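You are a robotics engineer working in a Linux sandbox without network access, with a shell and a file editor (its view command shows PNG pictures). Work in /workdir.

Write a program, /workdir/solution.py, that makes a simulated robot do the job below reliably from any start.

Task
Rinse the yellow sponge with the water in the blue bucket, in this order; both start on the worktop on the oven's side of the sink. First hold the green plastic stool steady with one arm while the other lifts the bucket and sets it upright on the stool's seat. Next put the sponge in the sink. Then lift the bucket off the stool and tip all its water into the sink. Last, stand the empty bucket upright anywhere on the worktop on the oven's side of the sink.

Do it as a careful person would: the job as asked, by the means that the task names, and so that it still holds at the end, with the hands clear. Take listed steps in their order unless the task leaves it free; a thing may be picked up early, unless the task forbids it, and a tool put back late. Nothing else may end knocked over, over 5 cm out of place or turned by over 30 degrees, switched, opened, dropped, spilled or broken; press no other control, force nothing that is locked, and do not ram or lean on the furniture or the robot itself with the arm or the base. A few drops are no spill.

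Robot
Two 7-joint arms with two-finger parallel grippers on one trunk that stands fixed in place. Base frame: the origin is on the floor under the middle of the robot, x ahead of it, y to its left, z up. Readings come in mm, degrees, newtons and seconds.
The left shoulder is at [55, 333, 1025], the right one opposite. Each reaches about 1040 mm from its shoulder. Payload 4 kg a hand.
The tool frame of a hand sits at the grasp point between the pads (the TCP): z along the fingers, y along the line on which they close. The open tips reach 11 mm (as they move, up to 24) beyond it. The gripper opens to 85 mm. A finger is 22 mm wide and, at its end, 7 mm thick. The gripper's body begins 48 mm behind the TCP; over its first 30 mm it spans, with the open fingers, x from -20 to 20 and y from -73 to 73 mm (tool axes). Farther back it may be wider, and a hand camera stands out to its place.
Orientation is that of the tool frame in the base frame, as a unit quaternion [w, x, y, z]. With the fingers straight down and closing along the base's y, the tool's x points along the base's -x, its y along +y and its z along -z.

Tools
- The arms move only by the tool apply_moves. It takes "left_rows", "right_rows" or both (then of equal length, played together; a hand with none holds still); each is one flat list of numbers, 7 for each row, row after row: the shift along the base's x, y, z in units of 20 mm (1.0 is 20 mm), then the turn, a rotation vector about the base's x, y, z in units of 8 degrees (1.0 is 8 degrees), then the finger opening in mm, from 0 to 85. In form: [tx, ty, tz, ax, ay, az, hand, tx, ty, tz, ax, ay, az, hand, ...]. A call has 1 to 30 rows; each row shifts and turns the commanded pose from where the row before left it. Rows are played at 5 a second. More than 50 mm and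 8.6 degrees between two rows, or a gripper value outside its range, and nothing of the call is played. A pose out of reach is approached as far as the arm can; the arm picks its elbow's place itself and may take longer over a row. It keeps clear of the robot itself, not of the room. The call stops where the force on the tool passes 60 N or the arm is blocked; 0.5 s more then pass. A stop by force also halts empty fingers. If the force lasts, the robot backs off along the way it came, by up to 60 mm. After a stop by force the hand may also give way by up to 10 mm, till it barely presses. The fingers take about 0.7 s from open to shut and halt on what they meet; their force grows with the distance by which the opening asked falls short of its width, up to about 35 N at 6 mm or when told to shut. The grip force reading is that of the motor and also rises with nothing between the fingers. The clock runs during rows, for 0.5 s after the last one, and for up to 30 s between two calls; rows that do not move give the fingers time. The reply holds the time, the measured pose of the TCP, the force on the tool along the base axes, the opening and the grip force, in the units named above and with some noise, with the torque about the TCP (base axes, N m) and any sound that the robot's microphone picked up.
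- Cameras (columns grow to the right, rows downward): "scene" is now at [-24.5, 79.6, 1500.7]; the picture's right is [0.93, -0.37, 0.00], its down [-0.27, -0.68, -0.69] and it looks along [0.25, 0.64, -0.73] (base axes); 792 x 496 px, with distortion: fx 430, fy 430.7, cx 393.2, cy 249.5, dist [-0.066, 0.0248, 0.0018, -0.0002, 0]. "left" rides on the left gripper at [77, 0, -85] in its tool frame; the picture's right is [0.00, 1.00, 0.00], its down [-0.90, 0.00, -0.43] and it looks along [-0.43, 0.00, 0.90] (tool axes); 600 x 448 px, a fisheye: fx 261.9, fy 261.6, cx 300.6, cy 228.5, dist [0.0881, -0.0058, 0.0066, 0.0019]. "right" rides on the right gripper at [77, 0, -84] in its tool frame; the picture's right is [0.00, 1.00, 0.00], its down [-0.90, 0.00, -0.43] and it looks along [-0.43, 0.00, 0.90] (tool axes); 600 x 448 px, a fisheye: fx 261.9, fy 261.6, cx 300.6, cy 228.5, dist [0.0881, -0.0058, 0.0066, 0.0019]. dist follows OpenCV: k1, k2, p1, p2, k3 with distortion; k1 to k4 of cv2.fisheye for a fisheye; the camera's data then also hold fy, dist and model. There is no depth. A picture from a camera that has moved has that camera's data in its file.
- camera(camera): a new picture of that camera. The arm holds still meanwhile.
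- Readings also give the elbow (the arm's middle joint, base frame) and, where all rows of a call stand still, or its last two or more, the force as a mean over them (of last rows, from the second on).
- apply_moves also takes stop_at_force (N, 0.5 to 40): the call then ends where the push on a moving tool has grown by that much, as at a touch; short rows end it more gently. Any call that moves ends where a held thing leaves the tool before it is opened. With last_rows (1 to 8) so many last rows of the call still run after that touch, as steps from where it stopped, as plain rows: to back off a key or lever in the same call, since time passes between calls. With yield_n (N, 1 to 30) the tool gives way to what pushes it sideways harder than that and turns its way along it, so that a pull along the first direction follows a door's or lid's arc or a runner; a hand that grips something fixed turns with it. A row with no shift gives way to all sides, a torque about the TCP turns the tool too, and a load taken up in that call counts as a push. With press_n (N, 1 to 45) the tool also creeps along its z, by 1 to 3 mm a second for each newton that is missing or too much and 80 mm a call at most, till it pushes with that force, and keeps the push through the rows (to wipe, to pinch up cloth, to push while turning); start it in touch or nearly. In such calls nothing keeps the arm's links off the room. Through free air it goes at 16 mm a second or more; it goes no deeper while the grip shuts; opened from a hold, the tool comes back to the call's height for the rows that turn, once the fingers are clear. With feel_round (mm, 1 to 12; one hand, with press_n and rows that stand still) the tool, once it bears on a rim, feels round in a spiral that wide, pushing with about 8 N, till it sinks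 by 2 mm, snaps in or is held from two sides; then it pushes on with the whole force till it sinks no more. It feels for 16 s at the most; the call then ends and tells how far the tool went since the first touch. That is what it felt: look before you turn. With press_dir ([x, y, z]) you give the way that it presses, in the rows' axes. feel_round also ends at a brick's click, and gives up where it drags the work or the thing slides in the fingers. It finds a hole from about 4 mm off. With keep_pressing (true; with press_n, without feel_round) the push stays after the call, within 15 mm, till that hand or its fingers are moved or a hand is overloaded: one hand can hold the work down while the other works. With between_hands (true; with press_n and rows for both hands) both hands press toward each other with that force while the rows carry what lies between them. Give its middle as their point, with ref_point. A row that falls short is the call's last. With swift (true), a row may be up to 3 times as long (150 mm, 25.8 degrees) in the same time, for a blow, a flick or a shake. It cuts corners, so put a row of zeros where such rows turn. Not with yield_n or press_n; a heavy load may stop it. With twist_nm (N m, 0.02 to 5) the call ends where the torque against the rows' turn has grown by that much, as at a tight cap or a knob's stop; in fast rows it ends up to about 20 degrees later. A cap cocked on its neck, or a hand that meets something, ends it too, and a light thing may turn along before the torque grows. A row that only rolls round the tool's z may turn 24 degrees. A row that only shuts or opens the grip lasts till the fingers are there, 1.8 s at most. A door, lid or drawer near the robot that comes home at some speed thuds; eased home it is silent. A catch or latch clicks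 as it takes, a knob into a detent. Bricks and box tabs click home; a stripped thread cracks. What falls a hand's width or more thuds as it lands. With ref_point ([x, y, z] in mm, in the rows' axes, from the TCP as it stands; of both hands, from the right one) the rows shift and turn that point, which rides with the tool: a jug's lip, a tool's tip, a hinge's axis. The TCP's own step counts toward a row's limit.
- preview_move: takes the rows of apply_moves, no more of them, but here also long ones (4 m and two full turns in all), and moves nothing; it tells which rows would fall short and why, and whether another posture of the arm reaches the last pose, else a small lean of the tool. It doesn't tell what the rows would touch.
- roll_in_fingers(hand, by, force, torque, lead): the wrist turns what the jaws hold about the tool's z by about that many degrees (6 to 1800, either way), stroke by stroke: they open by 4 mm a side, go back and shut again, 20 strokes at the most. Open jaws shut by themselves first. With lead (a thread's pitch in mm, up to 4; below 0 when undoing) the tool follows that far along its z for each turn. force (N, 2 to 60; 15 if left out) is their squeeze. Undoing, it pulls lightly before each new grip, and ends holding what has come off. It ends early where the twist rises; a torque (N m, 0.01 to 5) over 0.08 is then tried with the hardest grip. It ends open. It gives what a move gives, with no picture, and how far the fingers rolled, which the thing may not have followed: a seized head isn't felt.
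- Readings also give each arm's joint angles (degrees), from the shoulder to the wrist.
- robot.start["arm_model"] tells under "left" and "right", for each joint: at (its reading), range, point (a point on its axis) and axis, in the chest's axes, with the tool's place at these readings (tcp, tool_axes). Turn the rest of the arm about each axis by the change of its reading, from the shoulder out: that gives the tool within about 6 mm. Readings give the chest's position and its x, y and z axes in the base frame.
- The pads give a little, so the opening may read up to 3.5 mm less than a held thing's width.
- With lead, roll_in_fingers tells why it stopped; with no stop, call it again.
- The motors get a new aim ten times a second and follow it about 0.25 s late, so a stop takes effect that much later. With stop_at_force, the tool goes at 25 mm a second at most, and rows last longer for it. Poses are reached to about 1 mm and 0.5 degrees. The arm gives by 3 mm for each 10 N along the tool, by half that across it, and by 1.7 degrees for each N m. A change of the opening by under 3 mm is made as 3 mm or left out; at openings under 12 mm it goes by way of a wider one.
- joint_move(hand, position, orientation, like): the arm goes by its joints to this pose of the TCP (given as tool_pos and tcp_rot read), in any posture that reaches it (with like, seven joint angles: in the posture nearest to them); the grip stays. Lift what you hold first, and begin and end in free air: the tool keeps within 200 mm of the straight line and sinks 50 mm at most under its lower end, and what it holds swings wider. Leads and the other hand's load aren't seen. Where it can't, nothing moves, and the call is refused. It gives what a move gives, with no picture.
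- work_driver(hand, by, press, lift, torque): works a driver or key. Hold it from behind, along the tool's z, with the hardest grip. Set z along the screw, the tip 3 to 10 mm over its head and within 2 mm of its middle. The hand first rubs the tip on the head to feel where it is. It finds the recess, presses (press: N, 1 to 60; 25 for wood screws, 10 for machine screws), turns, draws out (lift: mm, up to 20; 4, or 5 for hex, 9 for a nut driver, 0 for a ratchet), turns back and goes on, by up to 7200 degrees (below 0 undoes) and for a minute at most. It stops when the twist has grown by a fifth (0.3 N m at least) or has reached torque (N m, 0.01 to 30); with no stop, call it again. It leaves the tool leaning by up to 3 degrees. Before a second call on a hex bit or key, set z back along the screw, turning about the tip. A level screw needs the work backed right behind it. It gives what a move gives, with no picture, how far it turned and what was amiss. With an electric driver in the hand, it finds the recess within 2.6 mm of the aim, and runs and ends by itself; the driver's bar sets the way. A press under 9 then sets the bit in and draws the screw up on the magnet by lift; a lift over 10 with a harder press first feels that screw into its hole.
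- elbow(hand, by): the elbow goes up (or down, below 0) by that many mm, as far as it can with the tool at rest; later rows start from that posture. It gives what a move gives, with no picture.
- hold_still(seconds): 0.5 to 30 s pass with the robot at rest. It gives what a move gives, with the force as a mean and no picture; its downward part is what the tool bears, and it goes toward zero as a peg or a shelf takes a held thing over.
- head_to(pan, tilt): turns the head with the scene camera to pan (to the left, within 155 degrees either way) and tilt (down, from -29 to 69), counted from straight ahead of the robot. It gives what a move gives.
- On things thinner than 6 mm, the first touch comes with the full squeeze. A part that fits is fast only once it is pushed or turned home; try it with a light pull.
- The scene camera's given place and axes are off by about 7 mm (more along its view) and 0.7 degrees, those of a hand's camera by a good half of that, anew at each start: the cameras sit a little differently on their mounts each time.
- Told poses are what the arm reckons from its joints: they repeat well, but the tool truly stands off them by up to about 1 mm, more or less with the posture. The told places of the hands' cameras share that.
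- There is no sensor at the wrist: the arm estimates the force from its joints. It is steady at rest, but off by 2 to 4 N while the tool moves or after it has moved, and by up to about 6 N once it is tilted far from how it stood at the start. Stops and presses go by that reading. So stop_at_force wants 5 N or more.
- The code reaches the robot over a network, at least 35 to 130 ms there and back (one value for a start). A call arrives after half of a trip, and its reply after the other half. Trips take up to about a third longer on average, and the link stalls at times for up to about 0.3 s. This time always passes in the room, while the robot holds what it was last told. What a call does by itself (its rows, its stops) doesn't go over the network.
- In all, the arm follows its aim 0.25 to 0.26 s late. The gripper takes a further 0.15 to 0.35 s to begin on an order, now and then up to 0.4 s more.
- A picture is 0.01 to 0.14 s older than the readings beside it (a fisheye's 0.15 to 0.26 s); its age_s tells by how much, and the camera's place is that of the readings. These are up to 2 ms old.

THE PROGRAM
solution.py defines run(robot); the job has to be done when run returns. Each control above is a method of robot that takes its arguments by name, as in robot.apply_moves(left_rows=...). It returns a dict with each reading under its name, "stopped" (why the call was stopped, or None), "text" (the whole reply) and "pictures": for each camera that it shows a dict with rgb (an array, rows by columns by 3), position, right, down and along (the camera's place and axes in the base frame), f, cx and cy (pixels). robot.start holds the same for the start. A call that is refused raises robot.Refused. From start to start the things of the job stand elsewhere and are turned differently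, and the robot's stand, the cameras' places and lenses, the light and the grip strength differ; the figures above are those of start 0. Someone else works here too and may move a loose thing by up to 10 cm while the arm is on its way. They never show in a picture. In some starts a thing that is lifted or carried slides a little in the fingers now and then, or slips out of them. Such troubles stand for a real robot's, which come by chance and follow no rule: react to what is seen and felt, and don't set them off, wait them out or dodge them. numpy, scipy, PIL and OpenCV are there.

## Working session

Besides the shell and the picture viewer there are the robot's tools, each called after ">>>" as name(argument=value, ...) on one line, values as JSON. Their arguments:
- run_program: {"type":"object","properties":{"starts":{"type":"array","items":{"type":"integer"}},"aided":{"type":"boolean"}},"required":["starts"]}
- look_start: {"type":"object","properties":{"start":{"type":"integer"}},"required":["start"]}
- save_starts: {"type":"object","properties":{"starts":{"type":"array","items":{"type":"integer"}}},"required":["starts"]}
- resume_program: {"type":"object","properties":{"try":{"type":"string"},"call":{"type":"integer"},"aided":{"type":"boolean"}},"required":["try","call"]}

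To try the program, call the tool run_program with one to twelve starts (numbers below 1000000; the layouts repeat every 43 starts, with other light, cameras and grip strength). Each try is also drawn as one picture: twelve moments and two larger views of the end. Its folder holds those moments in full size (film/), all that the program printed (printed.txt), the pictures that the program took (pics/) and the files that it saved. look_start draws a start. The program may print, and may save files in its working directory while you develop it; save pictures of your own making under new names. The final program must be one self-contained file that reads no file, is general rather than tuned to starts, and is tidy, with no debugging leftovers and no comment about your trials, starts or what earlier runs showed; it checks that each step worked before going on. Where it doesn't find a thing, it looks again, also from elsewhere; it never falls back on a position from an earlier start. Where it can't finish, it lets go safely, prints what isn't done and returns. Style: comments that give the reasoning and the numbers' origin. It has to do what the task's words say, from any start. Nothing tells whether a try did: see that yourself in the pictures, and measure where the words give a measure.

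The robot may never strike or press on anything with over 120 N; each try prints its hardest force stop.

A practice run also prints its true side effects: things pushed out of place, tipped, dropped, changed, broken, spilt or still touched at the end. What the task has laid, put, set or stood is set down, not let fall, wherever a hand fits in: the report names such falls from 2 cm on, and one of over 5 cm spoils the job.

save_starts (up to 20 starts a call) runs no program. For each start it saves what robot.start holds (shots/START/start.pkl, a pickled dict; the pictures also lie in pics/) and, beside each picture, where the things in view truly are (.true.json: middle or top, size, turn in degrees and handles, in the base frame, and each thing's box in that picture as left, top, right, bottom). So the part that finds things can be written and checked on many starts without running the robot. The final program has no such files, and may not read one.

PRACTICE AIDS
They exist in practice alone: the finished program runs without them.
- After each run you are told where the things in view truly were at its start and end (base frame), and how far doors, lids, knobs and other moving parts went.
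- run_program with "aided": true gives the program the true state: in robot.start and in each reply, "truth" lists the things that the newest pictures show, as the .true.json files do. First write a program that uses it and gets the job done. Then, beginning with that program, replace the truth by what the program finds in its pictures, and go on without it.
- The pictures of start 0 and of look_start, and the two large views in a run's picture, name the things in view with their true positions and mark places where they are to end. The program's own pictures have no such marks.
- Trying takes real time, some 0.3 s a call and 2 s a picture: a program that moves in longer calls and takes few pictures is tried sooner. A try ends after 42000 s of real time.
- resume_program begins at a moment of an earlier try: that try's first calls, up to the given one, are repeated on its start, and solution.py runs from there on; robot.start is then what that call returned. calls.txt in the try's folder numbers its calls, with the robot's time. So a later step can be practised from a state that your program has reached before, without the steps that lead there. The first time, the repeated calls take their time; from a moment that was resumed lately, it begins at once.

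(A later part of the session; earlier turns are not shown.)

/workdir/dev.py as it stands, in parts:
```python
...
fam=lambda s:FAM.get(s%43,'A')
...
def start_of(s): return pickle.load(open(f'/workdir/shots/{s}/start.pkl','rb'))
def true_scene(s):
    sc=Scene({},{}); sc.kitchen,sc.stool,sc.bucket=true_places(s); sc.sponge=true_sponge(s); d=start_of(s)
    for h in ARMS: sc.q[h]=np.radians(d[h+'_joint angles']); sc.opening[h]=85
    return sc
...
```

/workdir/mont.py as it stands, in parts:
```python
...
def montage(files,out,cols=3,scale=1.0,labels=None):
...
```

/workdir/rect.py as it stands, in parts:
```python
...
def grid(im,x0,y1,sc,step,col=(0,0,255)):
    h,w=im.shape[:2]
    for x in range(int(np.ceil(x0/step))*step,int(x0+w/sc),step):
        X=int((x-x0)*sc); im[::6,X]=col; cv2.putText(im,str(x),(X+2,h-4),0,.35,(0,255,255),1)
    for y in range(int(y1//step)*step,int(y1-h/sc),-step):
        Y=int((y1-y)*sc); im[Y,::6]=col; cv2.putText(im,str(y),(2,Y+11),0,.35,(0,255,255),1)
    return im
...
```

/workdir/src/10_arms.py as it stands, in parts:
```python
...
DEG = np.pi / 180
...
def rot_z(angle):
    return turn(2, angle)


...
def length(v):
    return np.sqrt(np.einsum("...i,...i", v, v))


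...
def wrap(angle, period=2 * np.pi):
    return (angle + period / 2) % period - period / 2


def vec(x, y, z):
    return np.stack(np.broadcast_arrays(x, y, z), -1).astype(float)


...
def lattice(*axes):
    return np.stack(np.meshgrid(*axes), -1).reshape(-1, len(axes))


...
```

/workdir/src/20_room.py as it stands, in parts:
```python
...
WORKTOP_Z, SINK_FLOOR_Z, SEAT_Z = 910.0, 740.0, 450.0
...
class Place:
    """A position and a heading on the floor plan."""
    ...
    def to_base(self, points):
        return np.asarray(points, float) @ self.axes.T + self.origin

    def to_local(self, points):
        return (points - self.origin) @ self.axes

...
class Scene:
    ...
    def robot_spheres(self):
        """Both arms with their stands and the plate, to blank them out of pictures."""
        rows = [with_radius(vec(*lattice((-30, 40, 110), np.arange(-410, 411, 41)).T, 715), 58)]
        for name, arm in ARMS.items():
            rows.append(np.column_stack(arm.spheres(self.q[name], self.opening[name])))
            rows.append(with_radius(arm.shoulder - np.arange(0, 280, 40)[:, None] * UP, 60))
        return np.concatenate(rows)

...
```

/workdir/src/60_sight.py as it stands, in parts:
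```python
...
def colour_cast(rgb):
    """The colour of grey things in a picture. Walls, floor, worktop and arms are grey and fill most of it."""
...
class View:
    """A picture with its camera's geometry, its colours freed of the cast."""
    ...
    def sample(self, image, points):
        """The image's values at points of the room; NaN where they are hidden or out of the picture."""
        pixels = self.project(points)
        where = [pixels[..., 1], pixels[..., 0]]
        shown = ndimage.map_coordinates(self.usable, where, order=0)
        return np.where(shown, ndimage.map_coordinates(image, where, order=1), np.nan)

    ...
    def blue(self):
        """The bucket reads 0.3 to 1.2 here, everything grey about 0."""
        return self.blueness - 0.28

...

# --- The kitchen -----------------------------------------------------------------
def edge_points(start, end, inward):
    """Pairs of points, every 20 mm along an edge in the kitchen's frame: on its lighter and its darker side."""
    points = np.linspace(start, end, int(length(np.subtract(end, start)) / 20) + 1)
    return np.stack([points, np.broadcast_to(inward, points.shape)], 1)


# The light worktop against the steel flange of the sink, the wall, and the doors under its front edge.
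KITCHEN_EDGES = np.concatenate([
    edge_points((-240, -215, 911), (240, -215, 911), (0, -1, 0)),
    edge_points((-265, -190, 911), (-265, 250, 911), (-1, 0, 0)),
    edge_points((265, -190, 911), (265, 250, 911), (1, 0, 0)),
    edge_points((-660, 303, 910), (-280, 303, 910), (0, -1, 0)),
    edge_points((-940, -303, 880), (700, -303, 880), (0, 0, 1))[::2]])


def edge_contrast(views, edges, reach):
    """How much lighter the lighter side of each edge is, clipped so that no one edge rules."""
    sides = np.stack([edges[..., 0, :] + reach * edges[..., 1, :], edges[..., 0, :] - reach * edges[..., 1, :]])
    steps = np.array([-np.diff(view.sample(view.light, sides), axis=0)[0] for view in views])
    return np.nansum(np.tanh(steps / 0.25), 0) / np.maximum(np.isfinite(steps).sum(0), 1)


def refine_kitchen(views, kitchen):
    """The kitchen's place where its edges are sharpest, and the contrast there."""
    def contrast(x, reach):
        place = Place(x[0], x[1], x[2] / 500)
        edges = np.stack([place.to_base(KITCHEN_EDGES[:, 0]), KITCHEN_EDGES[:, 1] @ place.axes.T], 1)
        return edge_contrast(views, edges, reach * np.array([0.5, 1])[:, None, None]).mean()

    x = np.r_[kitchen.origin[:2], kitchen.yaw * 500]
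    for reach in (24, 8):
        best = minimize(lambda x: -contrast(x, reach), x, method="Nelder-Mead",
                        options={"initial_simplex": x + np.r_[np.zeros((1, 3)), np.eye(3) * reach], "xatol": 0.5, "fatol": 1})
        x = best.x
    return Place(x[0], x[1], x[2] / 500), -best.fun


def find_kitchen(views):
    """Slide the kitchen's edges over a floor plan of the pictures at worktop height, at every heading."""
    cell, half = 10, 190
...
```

```bash
cd /workdir; cat mont.py ov.py rect.py; python3 mont.py v/a.png 3 0.8 shots/3/pics/000_scene.png shots/3/pics/000_left.png shots/3/pics/000_right.png shots/7/pics/000_scene.png shots/7/pics/000_left.png shots/7/pics/000_right.png shots/13/pics/000_scene.png shots/13/pics/000_left.png shots/13/pics/000_right.png; cat shots/3/pics/000_scene.true.json | head -c 2500
```

```text
import sys, cv2, numpy as np
def montage(files,out,cols=3,scale=1.0,labels=None):
    ims=[]
    for i,f in enumerate(files):
        im=cv2.imread(f) if isinstance(f,str) else f
        if scale!=1: im=cv2.resize(im,None,fx=scale,fy=scale,interpolation=cv2.INTER_AREA if scale<1 else cv2.INTER_CUBIC)
        im=im.copy()
        cv2.putText(im,labels[i] if labels else (f[-40:] if isinstance(f,str) else str(i)),(5,15),0,0.5,(0,255,255),1)
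        ims.append(im)
    h=max(i.shape[0] for i in ims); w=max(i.shape[1] for i in ims)
    rows=(len(ims)+cols-1)//cols
    M=np.zeros((rows*h,cols*w,3),np.uint8)
    for k,im in enumerate(ims):
        M[k//cols*h:k//cols*h+im.shape[0],k%cols*w:k%cols*w+im.shape[1]]=im
    cv2.imwrite(out,M)
if __name__=='__main__':
    montage(sys.argv[4:],sys.argv[1],int(sys.argv[2]),float(sys.argv[3]))
import sys,pickle
exec(open('src/10_arms.py').read())
from geo import *
from mont import montage
def kframe(s):
    T=truth(s)
    if 'sink bowl inside' in T: k=T['sink bowl inside']; return np.r_[k['top'][:2],0.],np.radians(k['yaw'])
    return {7:(np.array([772,793,0.]),0.),28:(np.array([893,-372,0.]),-np.pi/2)}[s%43]
def circ(im,c,C,r,col):
    for p,rr in zip(C,r):
        d=p-c.p; 
        if d@c.R[2]<80: continue
        F=axes_from(d,np.array([.3,.2,1.])); L=length(d); k=np.sqrt(max(1-(rr/L)**2,0.01))
        P=c.p+d*k*k+ring(rr*k,0,24)@F.T
        if ((P-c.p)@c.R[2]).min()<.45*length(P-c.p).max(): continue
        cv2.polylines(im,[c.proj(P).round().astype(np.int32)],True,col,1)
def seg(im,c,a,b,col):
    P=np.linspace(a,b,60); ok=unit(P-c.p)@c.R[2]>(.2 if c.fish else .6)
    for u in c.proj(P[ok]) if ok.any() else []: cv2.circle(im,tuple(int(v) for v in u.round()),1,col,-1)
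def box(im,c,lo,hi,o=np.zeros(3),R=np.eye(3),col=(0,255,0)):
    import itertools
    V=[np.array(v) for v in itertools.product(*zip(lo,hi))]
    for i,a in enumerate(V):
        for b in V[:i]:
            if (a!=b).sum()==1: seg(im,c,R@a+o,R@b+o,col)
if __name__=='__main__':
    ims=[]
    for s,cn in ((2,'scene'),(8,'scene'),(29,'scene'),(3,'scene')):
        d=pickle.load(open(f'shots/{s}/start.pkl','rb')); c=Cam(d['pictures'][cn]); im=c.rgb[:,:,::-1].copy()
        for h,A in ARMS.items(): circ(im,c,*A.spheres(np.radians(d[h+'_joint angles']),85),(0,0,255))
        o,a=kframe(s); R=rot_z(a)
        box(im,c,[-80,-460,690],[160,460,740],col=(255,0,0))
        box(im,c,[-957,-303,870],[1200,293,910],o,R)
        box(im,c,[-218,-173,740],[218,173,910],o,R,(0,255,255))
        box(im,c,[-1900,-460,0],[-1020,293,1300],o,R,(255,0,255))
        t=np.linspace(0,np.pi,9); P=np.r_[vec(0,235,np.arange(930,1160,30)),vec(0,140+95*np.cos(t),1160+95*np.sin(t))]
        circ(im,c,P@R.T+o,[14]*len(P),(255,255,0))
        ims.append(im)
    montage(ims,'v/a.png',2,1.2)
from ov import *
def rect(c,P):
    Q=P.reshape(-1,3); uv=c.proj(Q).reshape(P.shape[:2]+(2,)).astype(np.float32)
    ok=(unit(Q-c.p)@c.R[2]>(.45 if c.fish else .6)).reshape(P.shape[:2])
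    h,w=c.rgb.shape[:2]; ok&=(uv[...,0]>1)&(uv[...,0]<w-2)&(uv[...,1]>1)&(uv[...,1]<h-2)
    return cv2.remap(np.ascontiguousarray(c.rgb[:,:,::-1]),uv[...,0],uv[...,1],cv2.INTER_LINEAR),ok
def grid(im,x0,y1,sc,step,col=(0,0,255)):
    h,w=im.shape[:2]
    for x in range(int(np.ceil(x0/step))*step,int(x0+w/sc),step):
        X=int((x-x0)*sc); im[::6,X]=col; cv2.putText(im,str(x),(X+2,h-4),0,.35,(0,255,255),1)
    for y in range(int(y1//step)*step,int(y1-h/sc),-step):
        Y=int((y1-y)*sc); im[Y,::6]=col; cv2.putText(im,str(y),(2,Y+11),0,.35,(0,255,255),1)
    return im
if __name__=='__main__':
    sc=.75; u,v=np.meshgrid(np.arange(-1100,1300,1/sc),np.arange(400,-400,-1/sc)); S=[]
    for s in range(43):
        d=pickle.load(open(f'shots/{s}/start.pkl','rb')); o,a=kframe(s)
        im,ok=rect(Cam(d['pictures']['scene']),vec(u,v,910)@rot_z(a).T+o); im=im.astype(np.float16); im[~ok]=np.nan; S.append(im)
    S=np.array(S); M=np.zeros(S.shape[1:],np.uint8)
    import warnings; warnings.simplefilter('ignore')
    S.sort(0); n=np.isfinite(S).sum(0); M=np.nan_to_num(np.take_along_axis(S,np.maximum(n*6//10,0)[None],0)[0]).astype(np.uint8)
    top=grid(M,-1100,400,sc,100)
    c=Cam.load('runs/010_start36/pics/007_right.png'); u,z=np.meshgrid(np.arange(-1100,1300,1/sc),np.arange(1700,900,-1/sc))
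    ims=[top]
    ims.append(grid(rect(c,vec(u,100,z)+[622,793,0])[0],-1100,1700,sc,100))
    montage(ims,'v/a.png',1)
{"time_s": 0.0, "things": [{"name": "plastic stool", "centre": [579.0, 255.0, 225.0], "size": [356.0, 356.0, 450.0], "yaw": -9.0, "tilt": 0, "foot_top_z": [0.0, 450.0], "box": [461, 320, 622, 472]}, {"name": "bucket", "centre": [208.0, 747.0, 1042.0], "size": [280.0, 276.0, 265.0], "yaw": -84.0, "tilt": 0, "foot_top_z": [910.0, 1175.0], "box": [305, 64, 442, 215]}, {"name": "green stool seat", "top": [579.0, 255.0, 450.0], "size": [240.0, 240.0], "yaw": -9.0}, {"name": "sponge", "centre": [110.0, 963.0, 926.0], "corners": [[81.0, 918.0, 913.0], [163.0, 953.0, 913.0], [140.0, 1008.0, 927.0], [57.0, 973.0, 939.0]], "top_z": 942.0, "box": [302, 138, 328, 165]}, {"name": "sink bowl inside", "top": [672.0, 793.0, 740.0], "size": [436.0, 346.0], "yaw": 0.0}, {"name": "sink bowl", "centre": [672.0, 794.0, 752.0], "size": [468.0, 381.0, 316.0], "yaw": 0.0, "tilt": 0, "foot_top_z": [594.0, 910.0], "box": [439, 109, 610, 195]}, {"name": "left baking unit worktop", "top": [44.0, 788.0, 910.0], "size": [659.0, 596.0], "yaw": 0.0}, {"name": "bucket handle", "centre": [76.0, 733.0, 1148.0], "handles": [[63.0, 732.0, 1147.0]], "moves": "turns", "axis": [0.1, -0.99, 0.0], "pivot": [208.0, 747.0, 1155.0], "now": 93.0, "shut_open": [93.0, -93.0], "box": [299, 100, 377, 140]}]}
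```

View /workdir/v/a.png

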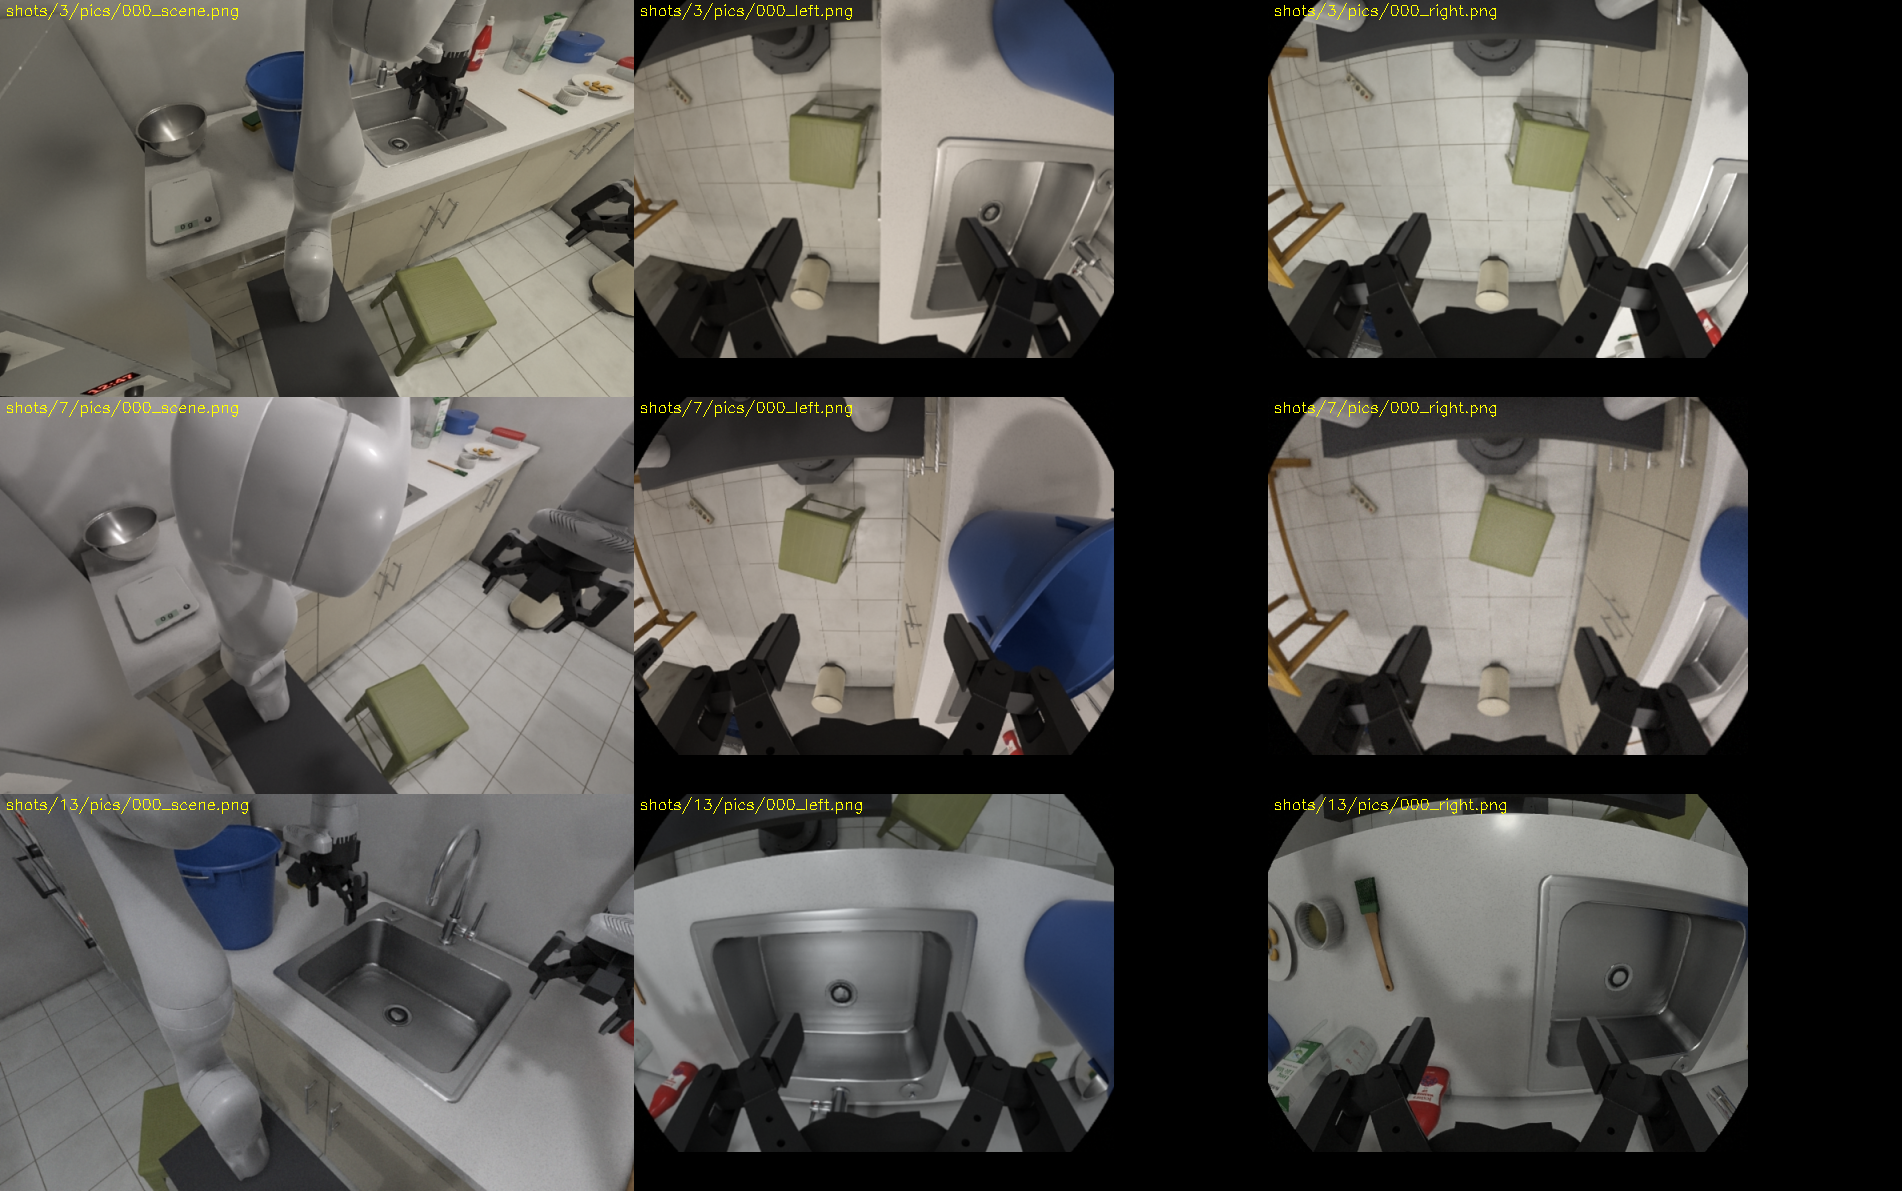

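```bash
cd /workdir; export OMP_NUM_THREADS=1; cat > t9.py <<'E'
from dev import *
for s in range(43):
    d=start_of(s); sc=true_scene(s); K=sc.kitchen
    bear=lambda p:(round(np.arctan2(p[1],p[0]+50)/DEG),round(np.hypot(p[1],p[0]+50)))
    print(s,fam(s),'K',K.origin[:2],round(K.yaw/DEG),'robot',K.to_local(np.zeros(3))[:2],'head',d['head pan, tilt'],'sink',bear(K.origin),'b',bear(sc.bucket.origin),'st',bear(sc.stool.origin),'L',K.to_local(np.array(d['left_tool_pos'])),'R',K.to_local(np.array(d['right_tool_pos'])))
E
python3 t9.py
```

```text
0 A K [622. 793.] 0 robot [-622. -793.] head [68.4, 46.6] sink (50, 1039) b (73, 658) st (15, 627) L [-321. -341. 1195.] R [-163. -777. 1161.]
1 B K [543. 178.] -90 robot [ 178. -543.] head [36.9, 49.1] sink (17, 619) b (51, 805) st (84, 601) L [-236. -191. 1187.] R [ 167.  -83. 1159.]
2 C K [ 743. -622.] -90 robot [-622. -743.] head [-4.9, 52.0] sink (-38, 1008) b (-15, 653) st (-73, 642) L [-591. -284. 1160.] R [-131. -353. 1160.]
3 A K [672. 793.] 0 robot [-672. -793.] head [67.3, 49.3] sink (48, 1072) b (71, 790) st (22, 679) L [-273. -322. 1160.] R [-303. -721. 1188.]
4 C K [ 843. -622.] -90 robot [-622. -843.] head [-15.1, 48.2] sink (-35, 1088) b (-11, 778) st (-55, 547) L [-578. -385. 1160.] R [-205. -494. 1212.]
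5 B K [593. 228.] -90 robot [ 228. -593.] head [31.1, 47.9] sink (20, 682) b (51, 898) st (74, 637) L [-271. -214. 1160.] R [ 193. -134. 1160.]
6 A K [672. 843.] 0 robot [-672. -843.] head [76.1, 48.9] sink (49, 1110) b (68, 730) st (27, 541) L [-332. -419. 1193.] R [-300. -792. 1193.]
7 A K [772. 793.] 0 robot [-772. -793.] head [50.8, 49.8] sink (44, 1142) b (54, 728) st (7, 548) L [-459. -455. 1216.] R [-400. -738. 1191.]
8 B K [543. 278.] -90 robot [ 278. -543.] head [37.7, 46.1] sink (25, 655) b (53, 964) st (83, 670) L [-402. -478. 1203.] R [ 227.  -86. 1160.]
9 D K [895. 227.] -45 robot [-472. -793.] head [40.8, 50.2] sink (14, 972) b (46, 654) st (-27, 522) L [-463. -166. 1160.] R [-204. -531. 1160.]
10 D K [895. 227.] -45 robot [-472. -793.] head [38.2, 50.7] sink (14, 972) b (35, 666) st (-9, 536) L [-506. -335. 1278.] R [-230. -506. 1160.]
11 A K [822. 843.] 0 robot [-822. -843.] head [65.3, 47.0] sink (44, 1213) b (56, 801) st (18, 571) L [-506. -509. 1233.] R [-365. -794. 1160.]
12 A K [672. 793.] 0 robot [-672. -793.] head [73.2, 48.3] sink (48, 1072) b (73, 743) st (25, 489) L [-274. -348. 1160.] R [-303. -722. 1161.]
13 B K [593. 328.] -90 robot [ 328. -593.] head [44.7, 46.0] sink (27, 722) b (59, 943) st (85, 678) L [ -94. -187. 1160.] R [ 318. -134. 1160.]
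14 A K [772. 793.] 0 robot [-772. -793.] head [57.6, 47.4] sink (44, 1142) b (57, 717) st (11, 543) L [-406. -303. 1160.] R [-312. -784. 1160.]
15 B K [693. 328.] -90 robot [ 328. -693.] head [40.2, 50.2] sink (24, 812) b (51, 934) st (86, 631) L [ -91. -347. 1192.] R [ 321. -233. 1160.]
16 D K [895. 227.] -45 robot [-472. -793.] head [35.3, 48.9] sink (14, 972) b (41, 614) st (-24, 511) L [-476. -333. 1212.] R [-123. -495. 1160.]
17 A K [672. 793.] 0 robot [-672. -793.] head [65.4, 49.8] sink (48, 1072) b (71, 737) st (19, 512) L [-376. -337. 1187.] R [-300. -739. 1160.]
18 D K [895. 227.] -45 robot [-472. -793.] head [37.6, 48.9] sink (14, 972) b (45, 738) st (-21, 478) L [-587. -262. 1191.] R [-183. -436. 1160.]
19 A K [672. 793.] 0 robot [-672. -793.] head [76.9, 51.1] sink (48, 1072) b (65, 727) st (17, 564) L [-282. -275. 1160.] R [-213. -761. 1160.]
20 D K [965. 156.] -45 robot [-572. -793.] head [24.7, 47.8] sink (9, 1027) b (31, 741) st (-31, 602) L [-557. -417. 1265.] R [-271. -568. 1160.]
21 B K [593. 128.] -90 robot [ 128. -593.] head [31.3, 47.1] sink (11, 656) b (45, 892) st (84, 581) L [-315. -218. 1160.] R [  68. -222. 1160.]
22 A K [622. 843.] 0 robot [-622. -843.] head [84.1, 46.1] sink (51, 1078) b (67, 737) st (31, 559) L [-232. -352. 1160.] R [-162. -837. 1160.]
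23 D K [895. 227.] -45 robot [-472. -793.] head [35.0, 49.3] sink (14, 972) b (38, 687) st (-22, 478) L [-552. -256. 1160.] R [-177. -442. 1160.]
24 D K [965. 156.] -45 robot [-572. -793.] head [39.9, 49.6] sink (9, 1027) b (39, 813) st (-14, 505) L [-565. -416. 1256.] R [-235. -479. 1160.]
25 A K [672. 793.] 0 robot [-672. -793.] head [60.6, 49.0] sink (48, 1072) b (67, 663) st (3, 564) L [-367. -343. 1198.] R [-212. -775. 1160.]
26 A K [622. 793.] 0 robot [-622. -793.] head [78.0, 50.6] sink (50, 1039) b (68, 661) st (13, 548) L [-300. -355. 1220.] R [-253. -720. 1160.]
27 B K [593. 228.] -90 robot [ 228. -593.] head [26.6, 51.1] sink (20, 682) b (52, 911) st (78, 582) L [-233. -230. 1160.] R [ 225. -133. 1159.]
28 C K [ 893. -372.] -90 robot [-372. -893.] head [0.6, 46.6] sink (-22, 1014) b (15, 815) st (-44, 511) L [-478. -532. 1160.] R [-165. -579. 1209.]
29 E K [ 128. -893.] 180 robot [ 128. -893.] head [-69.9, 49.6] sink (-79, 911) b (-43, 1073) st (-18, 559) L [-247. -869. 1222.] R [-260. -400. 1160.]
30 C K [ 743. -622.] -90 robot [-622. -743.] head [-8.5, 47.5] sink (-38, 1008) b (-11, 720) st (-62, 596) L [-621. -367. 1228.] R [-298. -417. 1208.]
31 B K [643. 178.] -90 robot [ 178. -643.] head [34.3, 47.3] sink (14, 715) b (51, 793) st (86, 623) L [-241. -297. 1194.] R [ 116. -272. 1191.]
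32 A K [622. 793.] 0 robot [-622. -793.] head [73.5, 43.6] sink (50, 1039) b (69, 791) st (28, 687) L [-218. -296. 1160.] R [-250. -735. 1160.]
33 A K [722. 843.] 0 robot [-722. -843.] head [75.7, 47.1] sink (48, 1143) b (70, 825) st (13, 591) L [-412. -397. 1160.] R [-263. -814. 1181.]
34 A K [672. 793.] 0 robot [-672. -793.] head [64.5, 45.9] sink (48, 1072) b (63, 718) st (4, 616) L [-363. -346. 1220.] R [-296. -783. 1228.]
35 D K [965. 227.] -45 robot [-522. -843.] head [46.9, 49.0] sink (13, 1040) b (36, 827) st (-16, 534) L [-533. -300. 1160.] R [-238. -596. 1160.]
36 A K [622. 793.] 0 robot [-622. -793.] head [67.8, 44.0] sink (50, 1039) b (73, 740) st (21, 704) L [-290. -363. 1197.] R [-165. -738. 1160.]
37 B K [543. 178.] -90 robot [ 178. -543.] head [44.2, 55.0] sink (17, 619) b (49, 767) st (82, 610) L [-247. -205. 1215.] R [ 108. -174. 1160.]
38 D K [895. 227.] -45 robot [-472. -793.] head [34.0, 48.6] sink (14, 972) b (38, 777) st (-21, 553) L [-527. -252. 1201.] R [-248. -492. 1161.]
39 A K [672. 843.] 0 robot [-672. -843.] head [65.8, 49.9] sink (49, 1110) b (71, 801) st (22, 481) L [-312. -436. 1206.] R [-215. -793. 1160.]
40 A K [672. 793.] 0 robot [-672. -793.] head [67.4, 47.8] sink (48, 1072) b (64, 749) st (28, 632) L [-362. -346. 1201.] R [-214. -757. 1160.]
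41 C K [ 793. -672.] -90 robot [-672. -793.] head [-16.2, 48.1] sink (-39, 1078) b (-21, 720) st (-52, 531) L [-605. -422. 1160.] R [-200. -440. 1160.]
42 D K [965. 156.] -45 robot [-572. -793.] head [34.1, 47.4] sink (9, 1027) b (36, 666) st (-7, 548) L [-605. -249. 1193.] R [-235. -480. 1160.]
```

```bash
cd /workdir; export OMP_NUM_THREADS=1; cat > t10.py <<'E'
from dev import *
from rect import grid
from mont import montage
import warnings; warnings.simplefilter('ignore')
VS=[]
for s in range(45):
    d=start_of(s); sc=true_scene(s)
    for n,p in d['pictures'].items(): VS.append((s,n,sc.kitchen,View(p,colour_cast(p['rgb']),sc.robot_spheres())))
def med(P,kinds,f=lambda v:v.light):
    L=[]
    for s,n,K,v in VS:
        if n in kinds:
            a=v.sample(f(v),K.to_base(P)); 
            if np.isfinite(a).sum()>500: L.append(np.float32(a-np.nanpercentile(v.light[v.usable],85)))
    return np.nanmedian(L,0)
def img(a,lo=-1.5,hi=.3): return cv2.cvtColor(np.uint8(np.clip((np.nan_to_num(a,nan=lo)-lo)/(hi-lo),0,1)*255),cv2.COLOR_GRAY2BGR)
sc=.4; u,z=np.meshgrid(np.arange(-1100,1300,1/sc),np.arange(950,0,-1/sc))
up=lambda im:cv2.resize(im,None,fx=2,fy=2,interpolation=cv2.INTER_CUBIC)
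ims=[grid(up(img(med(vec(u,-288,z),['scene']))),-1100,950,2*sc,100)]
u,v=np.meshgrid(np.arange(-1100,1300,1/sc),np.arange(450,-450,-1/sc))
ims.append(grid(up(img(med(vec(u,v,910),['left','right']))),-1100,450,2*sc,100))
montage(ims,'v/a.png',1)
E
python3 t10.py
```

```text
(no output)
```

View /workdir/v/a.png

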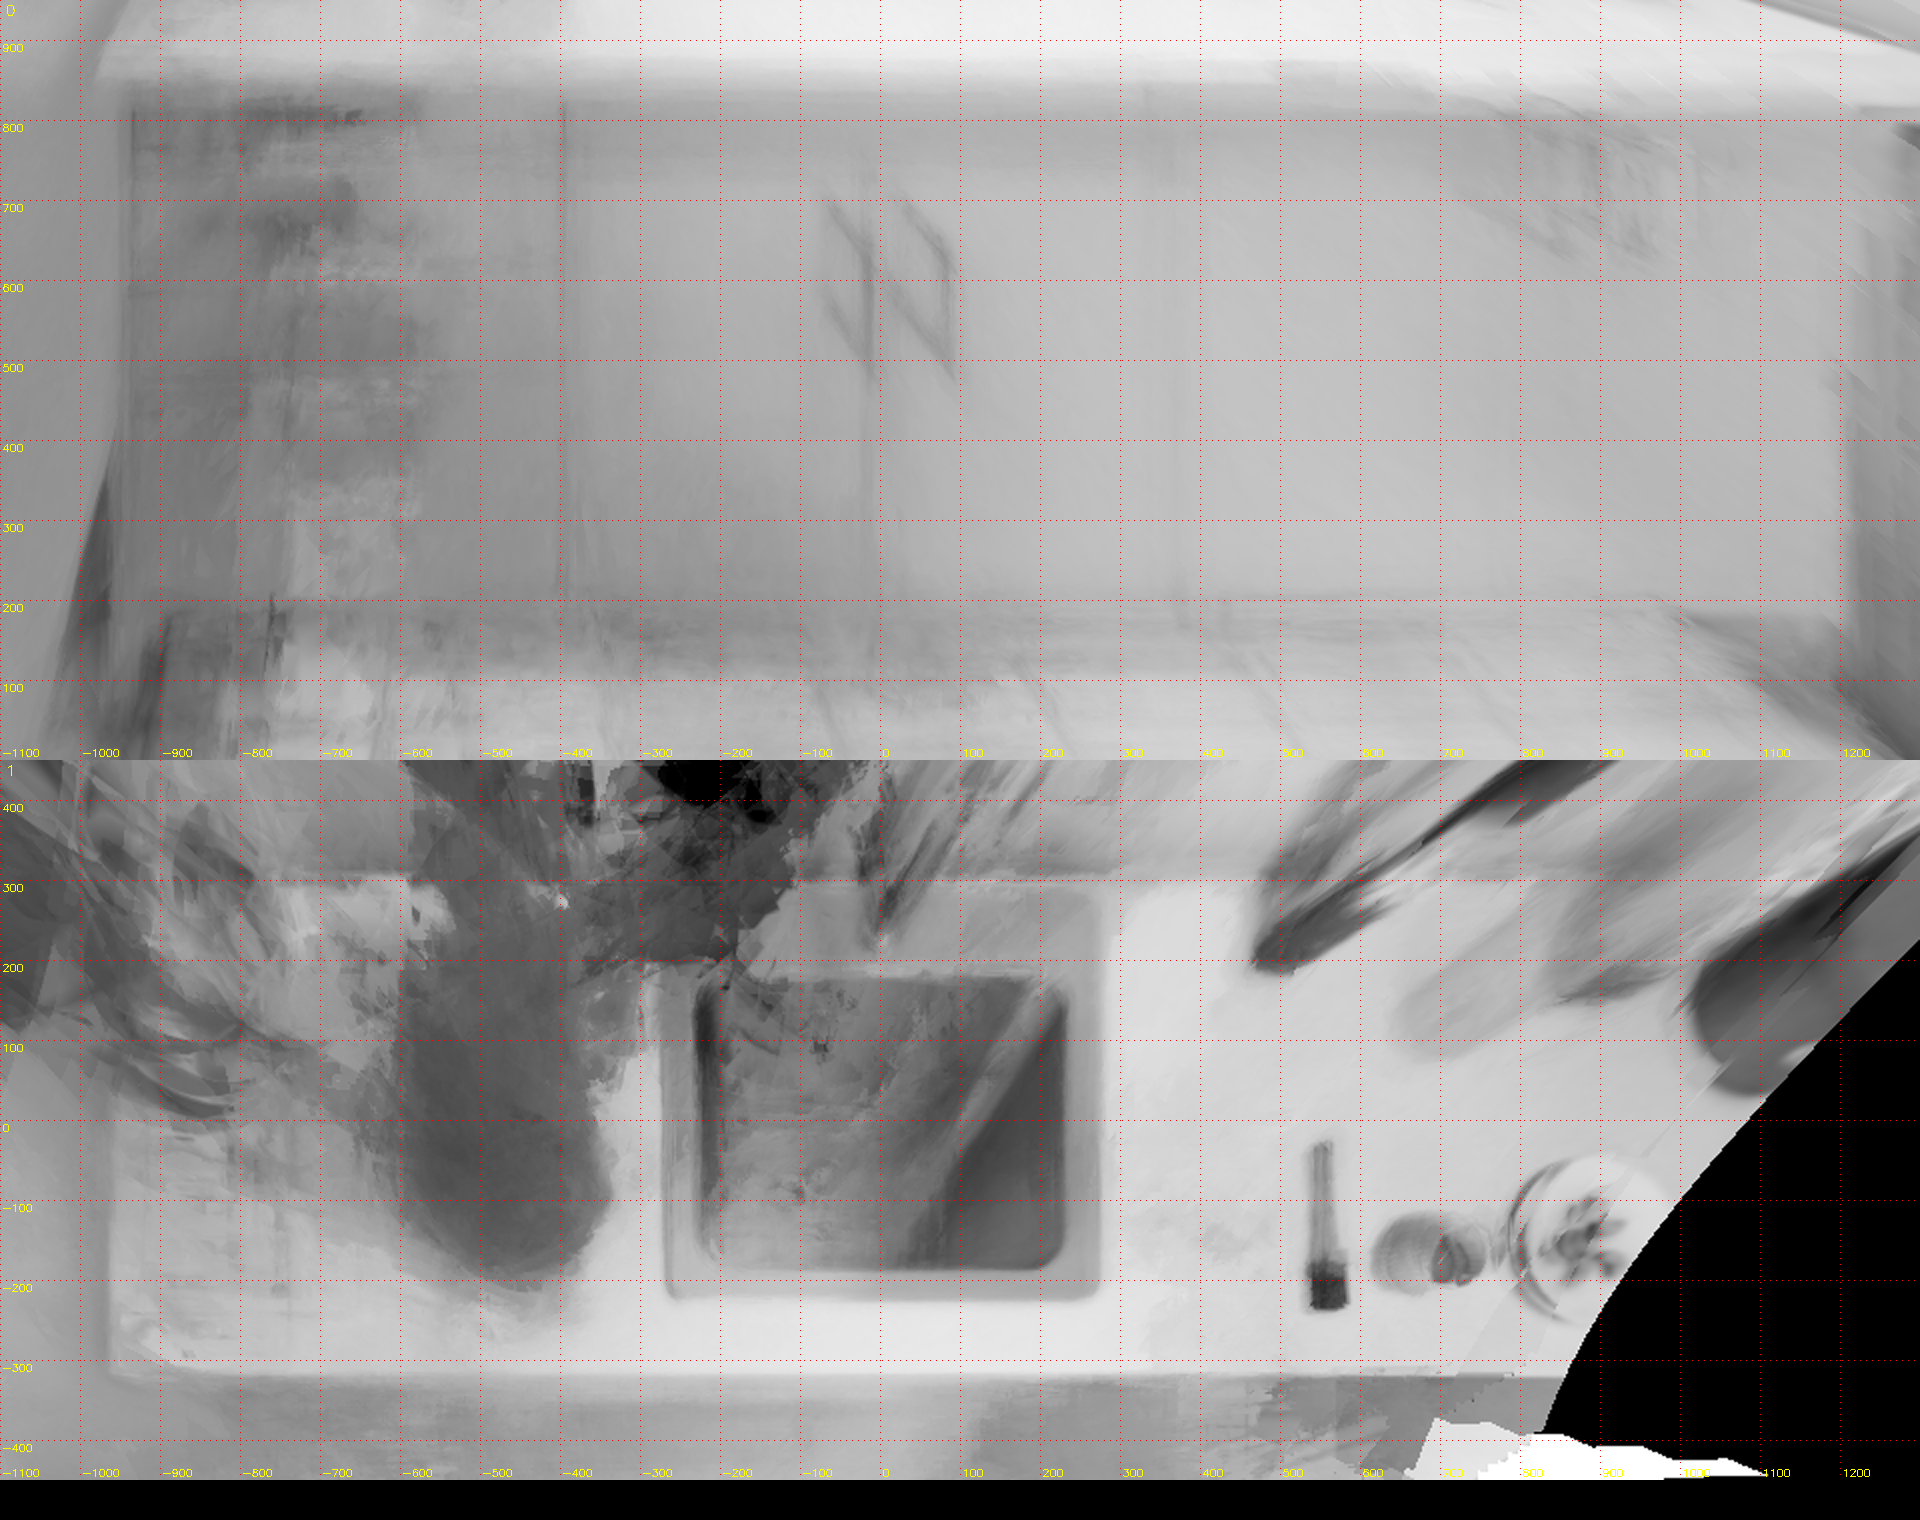

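```bash
cd /workdir; export OMP_NUM_THREADS=1; cat > t11.py <<'E'
from dev import *
import warnings; warnings.simplefilter('ignore')
VS=[]
for s in range(45):
    d=start_of(s); sc=true_scene(s)
    for n,p in d['pictures'].items(): VS.append((s,n,sc.kitchen,View(p,colour_cast(p['rgb']),sc.robot_spheres())))
def prof(name,a,b,n,sel):
    t=np.arange(-40,41,2.); P=np.linspace(a,b,30)[:,None]+t[:,None]*np.array(n)
    L=[]
    for s,k,K,v in VS:
        if not sel(k,K.to_local(v.position)): continue
        x=v.sample(v.light,K.to_base(P)); x=x[np.isfinite(x).all(1)&(v.sample(v.blueness,K.to_base(P))<.2).all(1)]
        if len(x)>8: L.append(np.median(np.diff(x,axis=1),0))
    if not L: return
    g=np.mean(L,0); c=(t[1:]+t[:-1])/2+np.dot(a,np.abs(n))
    pk=[i for i in range(1,len(g)-1) if abs(g[i])>=max(abs(g[i-1]),abs(g[i+1])) and abs(g[i])>.012]
    print(name,len(L),' '.join('%d:%.3f'%(c[i],g[i]) for i in pk),'| total %.2f'%g.sum())
hand=lambda k,p:k!='scene'; sce=lambda k,p:k=='scene'
for nm,sel in (('hand',hand),('scene',sce)):
    print(nm)
    prof('flange front',(-200,-215,910),(200,-215,910),(0,1,0),sel)
    prof('flange back',(-200,280,910),(200,280,910),(0,1,0),sel)
    prof('opening back',(-180,176,910),(180,176,910),(0,1,0),sel)
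    prof('flange left',(-255,-150,910),(-255,150,910),(1,0,0),sel)
    prof('flange right',(255,-150,910),(255,150,910),(1,0,0),sel)
    prof('wall',(-660,303,910),(-280,303,910),(0,1,0),sel)
    prof('wall r',(280,303,910),(430,303,910),(0,1,0),sel)
    prof('left end',(-960,-290,910),(-960,0,910),(1,0,0),sel)
    prof('front',(-300,-315,910),(300,-315,910),(0,1,0),sel)
prof('front from above',(-300,-315,910),(300,-315,910),(0,1,0),lambda k,p:p[1]>-320)
prof('front from front',(-300,-315,910),(300,-315,910),(0,1,0),lambda k,p:p[1]<-500 and k!='scene')
prof('front z',(-300,-315,890),(300,-315,890),(0,0,1),lambda k,p:p[1]<-600 and k!='scene')
prof('front z scene',(-300,-315,890),(300,-315,890),(0,0,1),sce)
E
python3 t11.py
```

```text
hand
flange front 72 -234:-0.017 -226:-0.048 -188:-0.060 | total -0.69
flange back 28 281:0.015 303:-0.031 | total -0.17
opening back 27 179:0.032 199:-0.020 | total 0.18
flange left 34 -274:-0.048 -264:-0.028 -232:-0.060 -226:-0.061 | total -0.76
flange right 38 230:0.060 258:0.014 274:0.031 | total 0.77
wall 15 296:-0.039 | total -0.41
wall r 18 300:-0.019 | total -0.21
left end 16 -965:0.035 | total 0.15
front 69 -322:0.028 -316:0.041 | total 0.36
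scene
flange front 42 -232:-0.026 -222:-0.025 -216:-0.020 -206:-0.019 -200:-0.023 -196:-0.021 -192:-0.022 -184:-0.024 | total -0.71
flange back 24  | total -0.00
opening back 25 171:0.018 177:0.019 | total 0.30
flange left 22 -276:-0.033 -270:-0.035 -226:-0.037 | total -0.68
flange right 28 226:0.049 234:0.060 250:0.016 262:0.034 268:0.027 276:0.039 | total 0.89
wall 14 294:-0.031 | total -0.24
wall r 17 280:-0.012 | total -0.10
left end 31 -959:0.023 | total 0.16
front 44 -330:0.029 -322:0.028 -314:0.022 | total 0.44
front from above 9 -316:0.107 -302:0.020 | total 0.41
front from front 34 -350:0.015 -320:0.025 -316:0.025 | total 0.39
front z 24 877:0.027 883:0.025 905:0.029 911:0.023 | total 0.43
front z scene 45 889:0.018 901:0.015 911:0.014 | total 0.43
```

```bash
cd /workdir; export OMP_NUM_THREADS=1; python3 - <<'E'
s=open('src/60_sight.py').read()
i=s.index('# --- The kitchen ---')
s=s[:i]+'''# --- The kitchen -----------------------------------------------------------------
def edge_points(*edges):
    """For edges in the worktop's plane (start, end, way to the lighter side): a point and that way every 20 mm."""
    rows = []
    for start, end, lighter in edges:
        points = np.linspace(start, end, int(length(np.subtract(end, start)) / 20) + 1)
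        rows.append(np.stack([vec(*points.T, WORKTOP_Z), np.broadcast_to([*lighter, 0], (len(points), 3))], 1))
    return np.concatenate(rows)


# The worktop is lighter than the sink's steel flange, and that is lighter than the bowl.
SINK_EDGES = edge_points(
    ((-250, -225), (250, -225), (0, -1)), ((-274, -200), (-274, 260), (-1, 0)), ((274, -200), (274, 260), (1, 0)),
    ((-190, -187), (190, -187), (0, -1)), ((-230, -150), (-230, 150), (-1, 0)), ((230, -150), (230, 150), (1, 0)),
    ((-190, 179), (190, 179), (0, 1)))
# It is also lighter than the wall, the gap to the oven and the doors under its front edge.
KITCHEN_EDGES = np.concatenate([SINK_EDGES, edge_points(
    ((-660, 298), (-290, 298), (0, -1)), ((-963, -300), (-963, 20), (1, 0)), ((-940, -319), (900, -319), (0, 1)))])


def grey_light(view):
    """The picture's lightness without the blue bucket, whose outline would pass for an edge."""
    return np.where(cv2.dilate(view.blue(), np.ones((7, 7), np.uint8)) > 0, np.nan, view.light)


def mean_of_seen(layers):
    """The mean over pictures, leaving out those that do not show a point; 0 if none does."""
    return np.nansum(layers, 0) / np.maximum(np.isfinite(layers).sum(0), 1)


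def refine_kitchen(views, kitchen):
    """The kitchen's place where its edges are sharpest, their contrast there, and that of the sink's alone."""
    lights = [grey_light(view) for view in views]

    def contrasts(x, reach):
        place = Place(x[0], x[1], x[2] / 500)
        offsets = reach * np.array([[0.5, 1], [-0.5, -1]])[..., None, None]
        sides = place.to_base(KITCHEN_EDGES[:, 0] + offsets * KITCHEN_EDGES[:, 1])
        steps = [np.subtract(*view.sample(light, sides)) for view, light in zip(views, lights)]
        return mean_of_seen(np.tanh(np.array(steps) / 0.25)).mean(0)      # clipped, so that no one edge rules

    x = np.r_[kitchen.origin[:2], kitchen.yaw * 500]
    for reach in (18, 7):
        x = minimize(lambda x: -contrasts(x, reach).mean(), x, method="Nelder-Mead", options={
            "initial_simplex": x + np.r_[np.zeros((1, 3)), np.eye(3) * reach], "xatol": 0.5, "fatol": 1}).x
    found = contrasts(x, 12)
    return Place(x[0], x[1], x[2] / 500), found.mean(), found[:len(SINK_EDGES)].mean()


def find_kitchen(views):
    """Slide the kitchen's edges over a floor plan of the pictures at worktop height, at every heading."""
    cell, half = 10, 190
    plan = vec(*np.meshgrid(*[np.arange(-half, half + 1) * cell] * 2), WORKTOP_Z)
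    layers = [view.sample(cv2.GaussianBlur(grey_light(view), (0, 0), 1.2), plan) for view in views]
    slopes = mean_of_seen(np.tanh(np.array([np.gradient(layer)[::-1] for layer in layers]) / 0.08))
    slopes = np.float32([cv2.GaussianBlur(slope, (0, 0), 1.2) for slope in slopes])
    # The robot stands before the worktop, with the sink within its reach.
    robot = lattice(np.arange(-1100, 700, 15), np.arange(-1050, -440, 15))
    points, lighter = np.moveaxis(KITCHEN_EDGES[::2, :, :2], 1, 0)
    candidates = []
    for yaw in np.arange(0, 360, 3) * DEG:
        axes = rot_z(yaw)[:2, :2]
        origins = -robot @ axes.T
        cells = np.round((origins[:, None] + points @ axes.T) / cell).astype(int)
        columns, rows = np.moveaxis(np.clip(cells + half, 0, 2 * half), -1, 0)
        score = (slopes[:, rows, columns] * (lighter @ axes.T).T[:, None]).sum((0, 2))
        candidates.append((score.max(), Place(*origins[score.argmax()], yaw)))
    best = sorted(candidates, key=lambda c: -c[0])[:4]
    return max((refine_kitchen(views, place) for _, place in best), key=lambda found: found[1])
'''
open('src/60_sight.py','w').write(s)
E
cat > t8.py <<'E'
from dev import *
import sys
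for s in range(int(sys.argv[1]),45,2):
    d=start_of(s); sc=true_scene(s); K=sc.kitchen; t=time.time()
    V={n:View(p,colour_cast(p['rgb']),sc.robot_spheres()) for n,p in d['pictures'].items()}
    k,c,cs=find_kitchen(list(V.values())); o='%d %s K err %s %.1f c %.2f sink %.2f %.1fs'%(s,fam(s),K.to_local(k.origin)[:2],wrap(k.yaw-K.yaw)/DEG,c,cs,time.time()-t)
    k,c,cs=refine_kitchen([V['left'],V['right']],K); o+=' hands %s %.1f c %.2f %.2f'%(K.to_local(k.origin)[:2],wrap(k.yaw-K.yaw)/DEG,c,cs)
    print(o,flush=True)
E
(python3 t8.py 0 > /tmp/a0 & python3 t8.py 1 > /tmp/a1; wait); cat /tmp/a0 /tmp/a1 | sort -n
```

```text
0 A K err [-4. -6.] 0.0 c 0.45 sink 0.47 2.7s hands [ 2. -7.] -0.8 c 0.37 0.46
1 B K err [ 2. -1.] -0.1 c 0.59 sink 0.69 2.8s hands [4. 0.] -0.1 c 0.58 0.73
2 C K err [1. 0.] 0.1 c 0.45 sink 0.47 2.4s hands [-1.  2.] 0.3 c 0.52 0.55
3 A K err [-7. 10.] 0.5 c 0.46 sink 0.48 2.5s hands [-5.  5.] 1.3 c 0.36 0.49
4 C K err [-4. -0.] 1.2 c 0.47 sink 0.48 2.4s hands [-6. -1.] 0.3 c 0.47 0.54
5 B K err [4. 1.] -0.4 c 0.48 sink 0.55 2.4s hands [4. 2.] -0.4 c 0.56 0.62
6 A K err [2. 2.] 0.2 c 0.36 sink 0.37 2.6s hands [-1. -1.] 0.3 c 0.27 0.34
7 A K err [2. 2.] -0.2 c 0.32 sink 0.20 2.7s hands [2. 1.] 0.2 c 0.19 0.19
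8 B K err [ 5. -7.] 0.2 c 0.62 sink 0.72 2.6s hands [-3. -7.] 0.2 c 0.52 0.57
9 D K err [11.  0.] 0.4 c 0.46 sink 0.49 2.5s hands [7. 1.] 0.2 c 0.31 0.25
10 D K err [10.  8.] 0.3 c 0.45 sink 0.40 2.5s hands [11.  5.] 0.0 c 0.34 0.26
11 A K err [-1. -9.] -0.3 c 0.36 sink 0.24 2.5s hands [-3.  0.] 1.0 c 0.25 0.21
12 A K err [ 2. -2.] 0.5 c 0.44 sink 0.46 2.5s hands [-0. -0.] 0.1 c 0.37 0.48
13 B K err [1. 3.] 0.1 c 0.57 sink 0.58 2.6s hands [2. 2.] 0.1 c 0.66 0.73
14 A K err [ -1. -12.] 0.0 c 0.48 sink 0.45 2.5s hands [-6. -3.] 0.4 c 0.18 0.22
15 B K err [1. 0.] -0.1 c 0.54 sink 0.53 2.5s hands [2. 1.] -0.2 c 0.63 0.70
16 D K err [ -3. -11.] 1.2 c 0.44 sink 0.51 2.9s hands [ 1. -4.] -0.1 c 0.34 0.35
17 A K err [12. -7.] -0.6 c 0.42 sink 0.35 2.6s hands [ 8. -2.] -0.3 c 0.32 0.40
18 D K err [-1. -3.] -0.7 c 0.51 sink 0.55 2.7s hands [-2.  1.] -0.4 c 0.33 0.32
19 A K err [-3.  6.] -0.2 c 0.39 sink 0.36 2.5s hands [2. 1.] 0.2 c 0.29 0.37
20 D K err [30. -5.] 0.0 c 0.36 sink 0.43 2.6s hands [-7. -2.] 0.2 c 0.29 0.25
21 B K err [ 4. -3.] 1.0 c 0.45 sink 0.58 2.6s hands [-15.   5.] -0.8 c 0.46 0.46
22 A K err [-7. -5.] 0.3 c 0.38 sink 0.32 2.5s hands [-9. -6.] 0.0 c 0.27 0.32
23 D K err [ 1. -1.] -0.2 c 0.33 sink 0.24 2.5s hands [3. 2.] 0.0 c 0.29 0.31
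24 D K err [-4.  3.] 0.2 c 0.51 sink 0.63 2.9s hands [1. 0.] -0.1 c 0.45 0.47
25 A K err [  1. -10.] -0.1 c 0.38 sink 0.33 2.6s hands [ 4. -7.] -0.1 c 0.22 0.30
26 A K err [-10.   1.] 0.3 c 0.43 sink 0.40 2.6s hands [-2. -0.] 0.2 c 0.32 0.38
27 B K err [1. 4.] 0.3 c 0.60 sink 0.60 2.7s hands [-0.  6.] 0.2 c 0.53 0.48
28 C K err [3. 5.] -0.5 c 0.54 sink 0.63 2.5s hands [5. 4.] -0.4 c 0.48 0.51
29 E K err [6. 1.] 0.7 c 0.59 sink 0.72 2.5s hands [ 9. -1.] 0.4 c 0.26 0.27
30 C K err [2. 8.] 0.4 c 0.37 sink 0.41 2.5s hands [ 1. -2.] -0.3 c 0.43 0.40
31 B K err [7. 1.] 0.1 c 0.68 sink 0.75 2.5s hands [7. 2.] -0.1 c 0.67 0.78
32 A K err [-6. -4.] 0.2 c 0.44 sink 0.43 2.6s hands [-2. -2.] 0.0 c 0.31 0.39
33 A K err [-2. -1.] 1.2 c 0.41 sink 0.48 2.5s hands [-5. -0.] 0.3 c 0.23 0.32
34 A K err [-0. -4.] -0.9 c 0.52 sink 0.47 2.7s hands [ 7. -5.] -0.2 c 0.32 0.38
35 D K err [-1. -4.] -0.3 c 0.48 sink 0.66 2.6s hands [ 3. -8.] -0.7 c 0.25 0.24
36 A K err [ -8. -15.] -0.4 c 0.37 sink 0.48 2.7s hands [-7. -0.] 0.1 c 0.42 0.58
37 B K err [5. 1.] -0.1 c 0.60 sink 0.66 2.5s hands [5. 2.] -0.2 c 0.53 0.58
38 D K err [-1.  9.] 0.2 c 0.40 sink 0.42 2.5s hands [ 5. 10.] 0.5 c 0.26 0.26
39 A K err [  3. -18.] 0.7 c 0.48 sink 0.58 2.8s hands [ 1. -2.] -0.3 c 0.38 0.54
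40 A K err [  4. -22.] 0.2 c 0.31 sink 0.26 2.4s hands [2. 2.] 0.1 c 0.30 0.34
41 C K err [-2. -0.] 1.0 c 0.43 sink 0.39 2.7s hands [-4.  0.] 1.1 c 0.46 0.48
42 D K err [4. 5.] 0.0 c 0.44 sink 0.51 2.3s hands [0. 4.] 0.2 c 0.29 0.25
43 A K err [-12.  -1.] 0.0 c 0.40 sink 0.38 2.7s hands [-4.  2.] -0.1 c 0.26 0.37
44 B K err [-2.  5.] 0.3 c 0.59 sink 0.56 2.3s hands [ 1. -2.] -0.7 c 0.54 0.65
```

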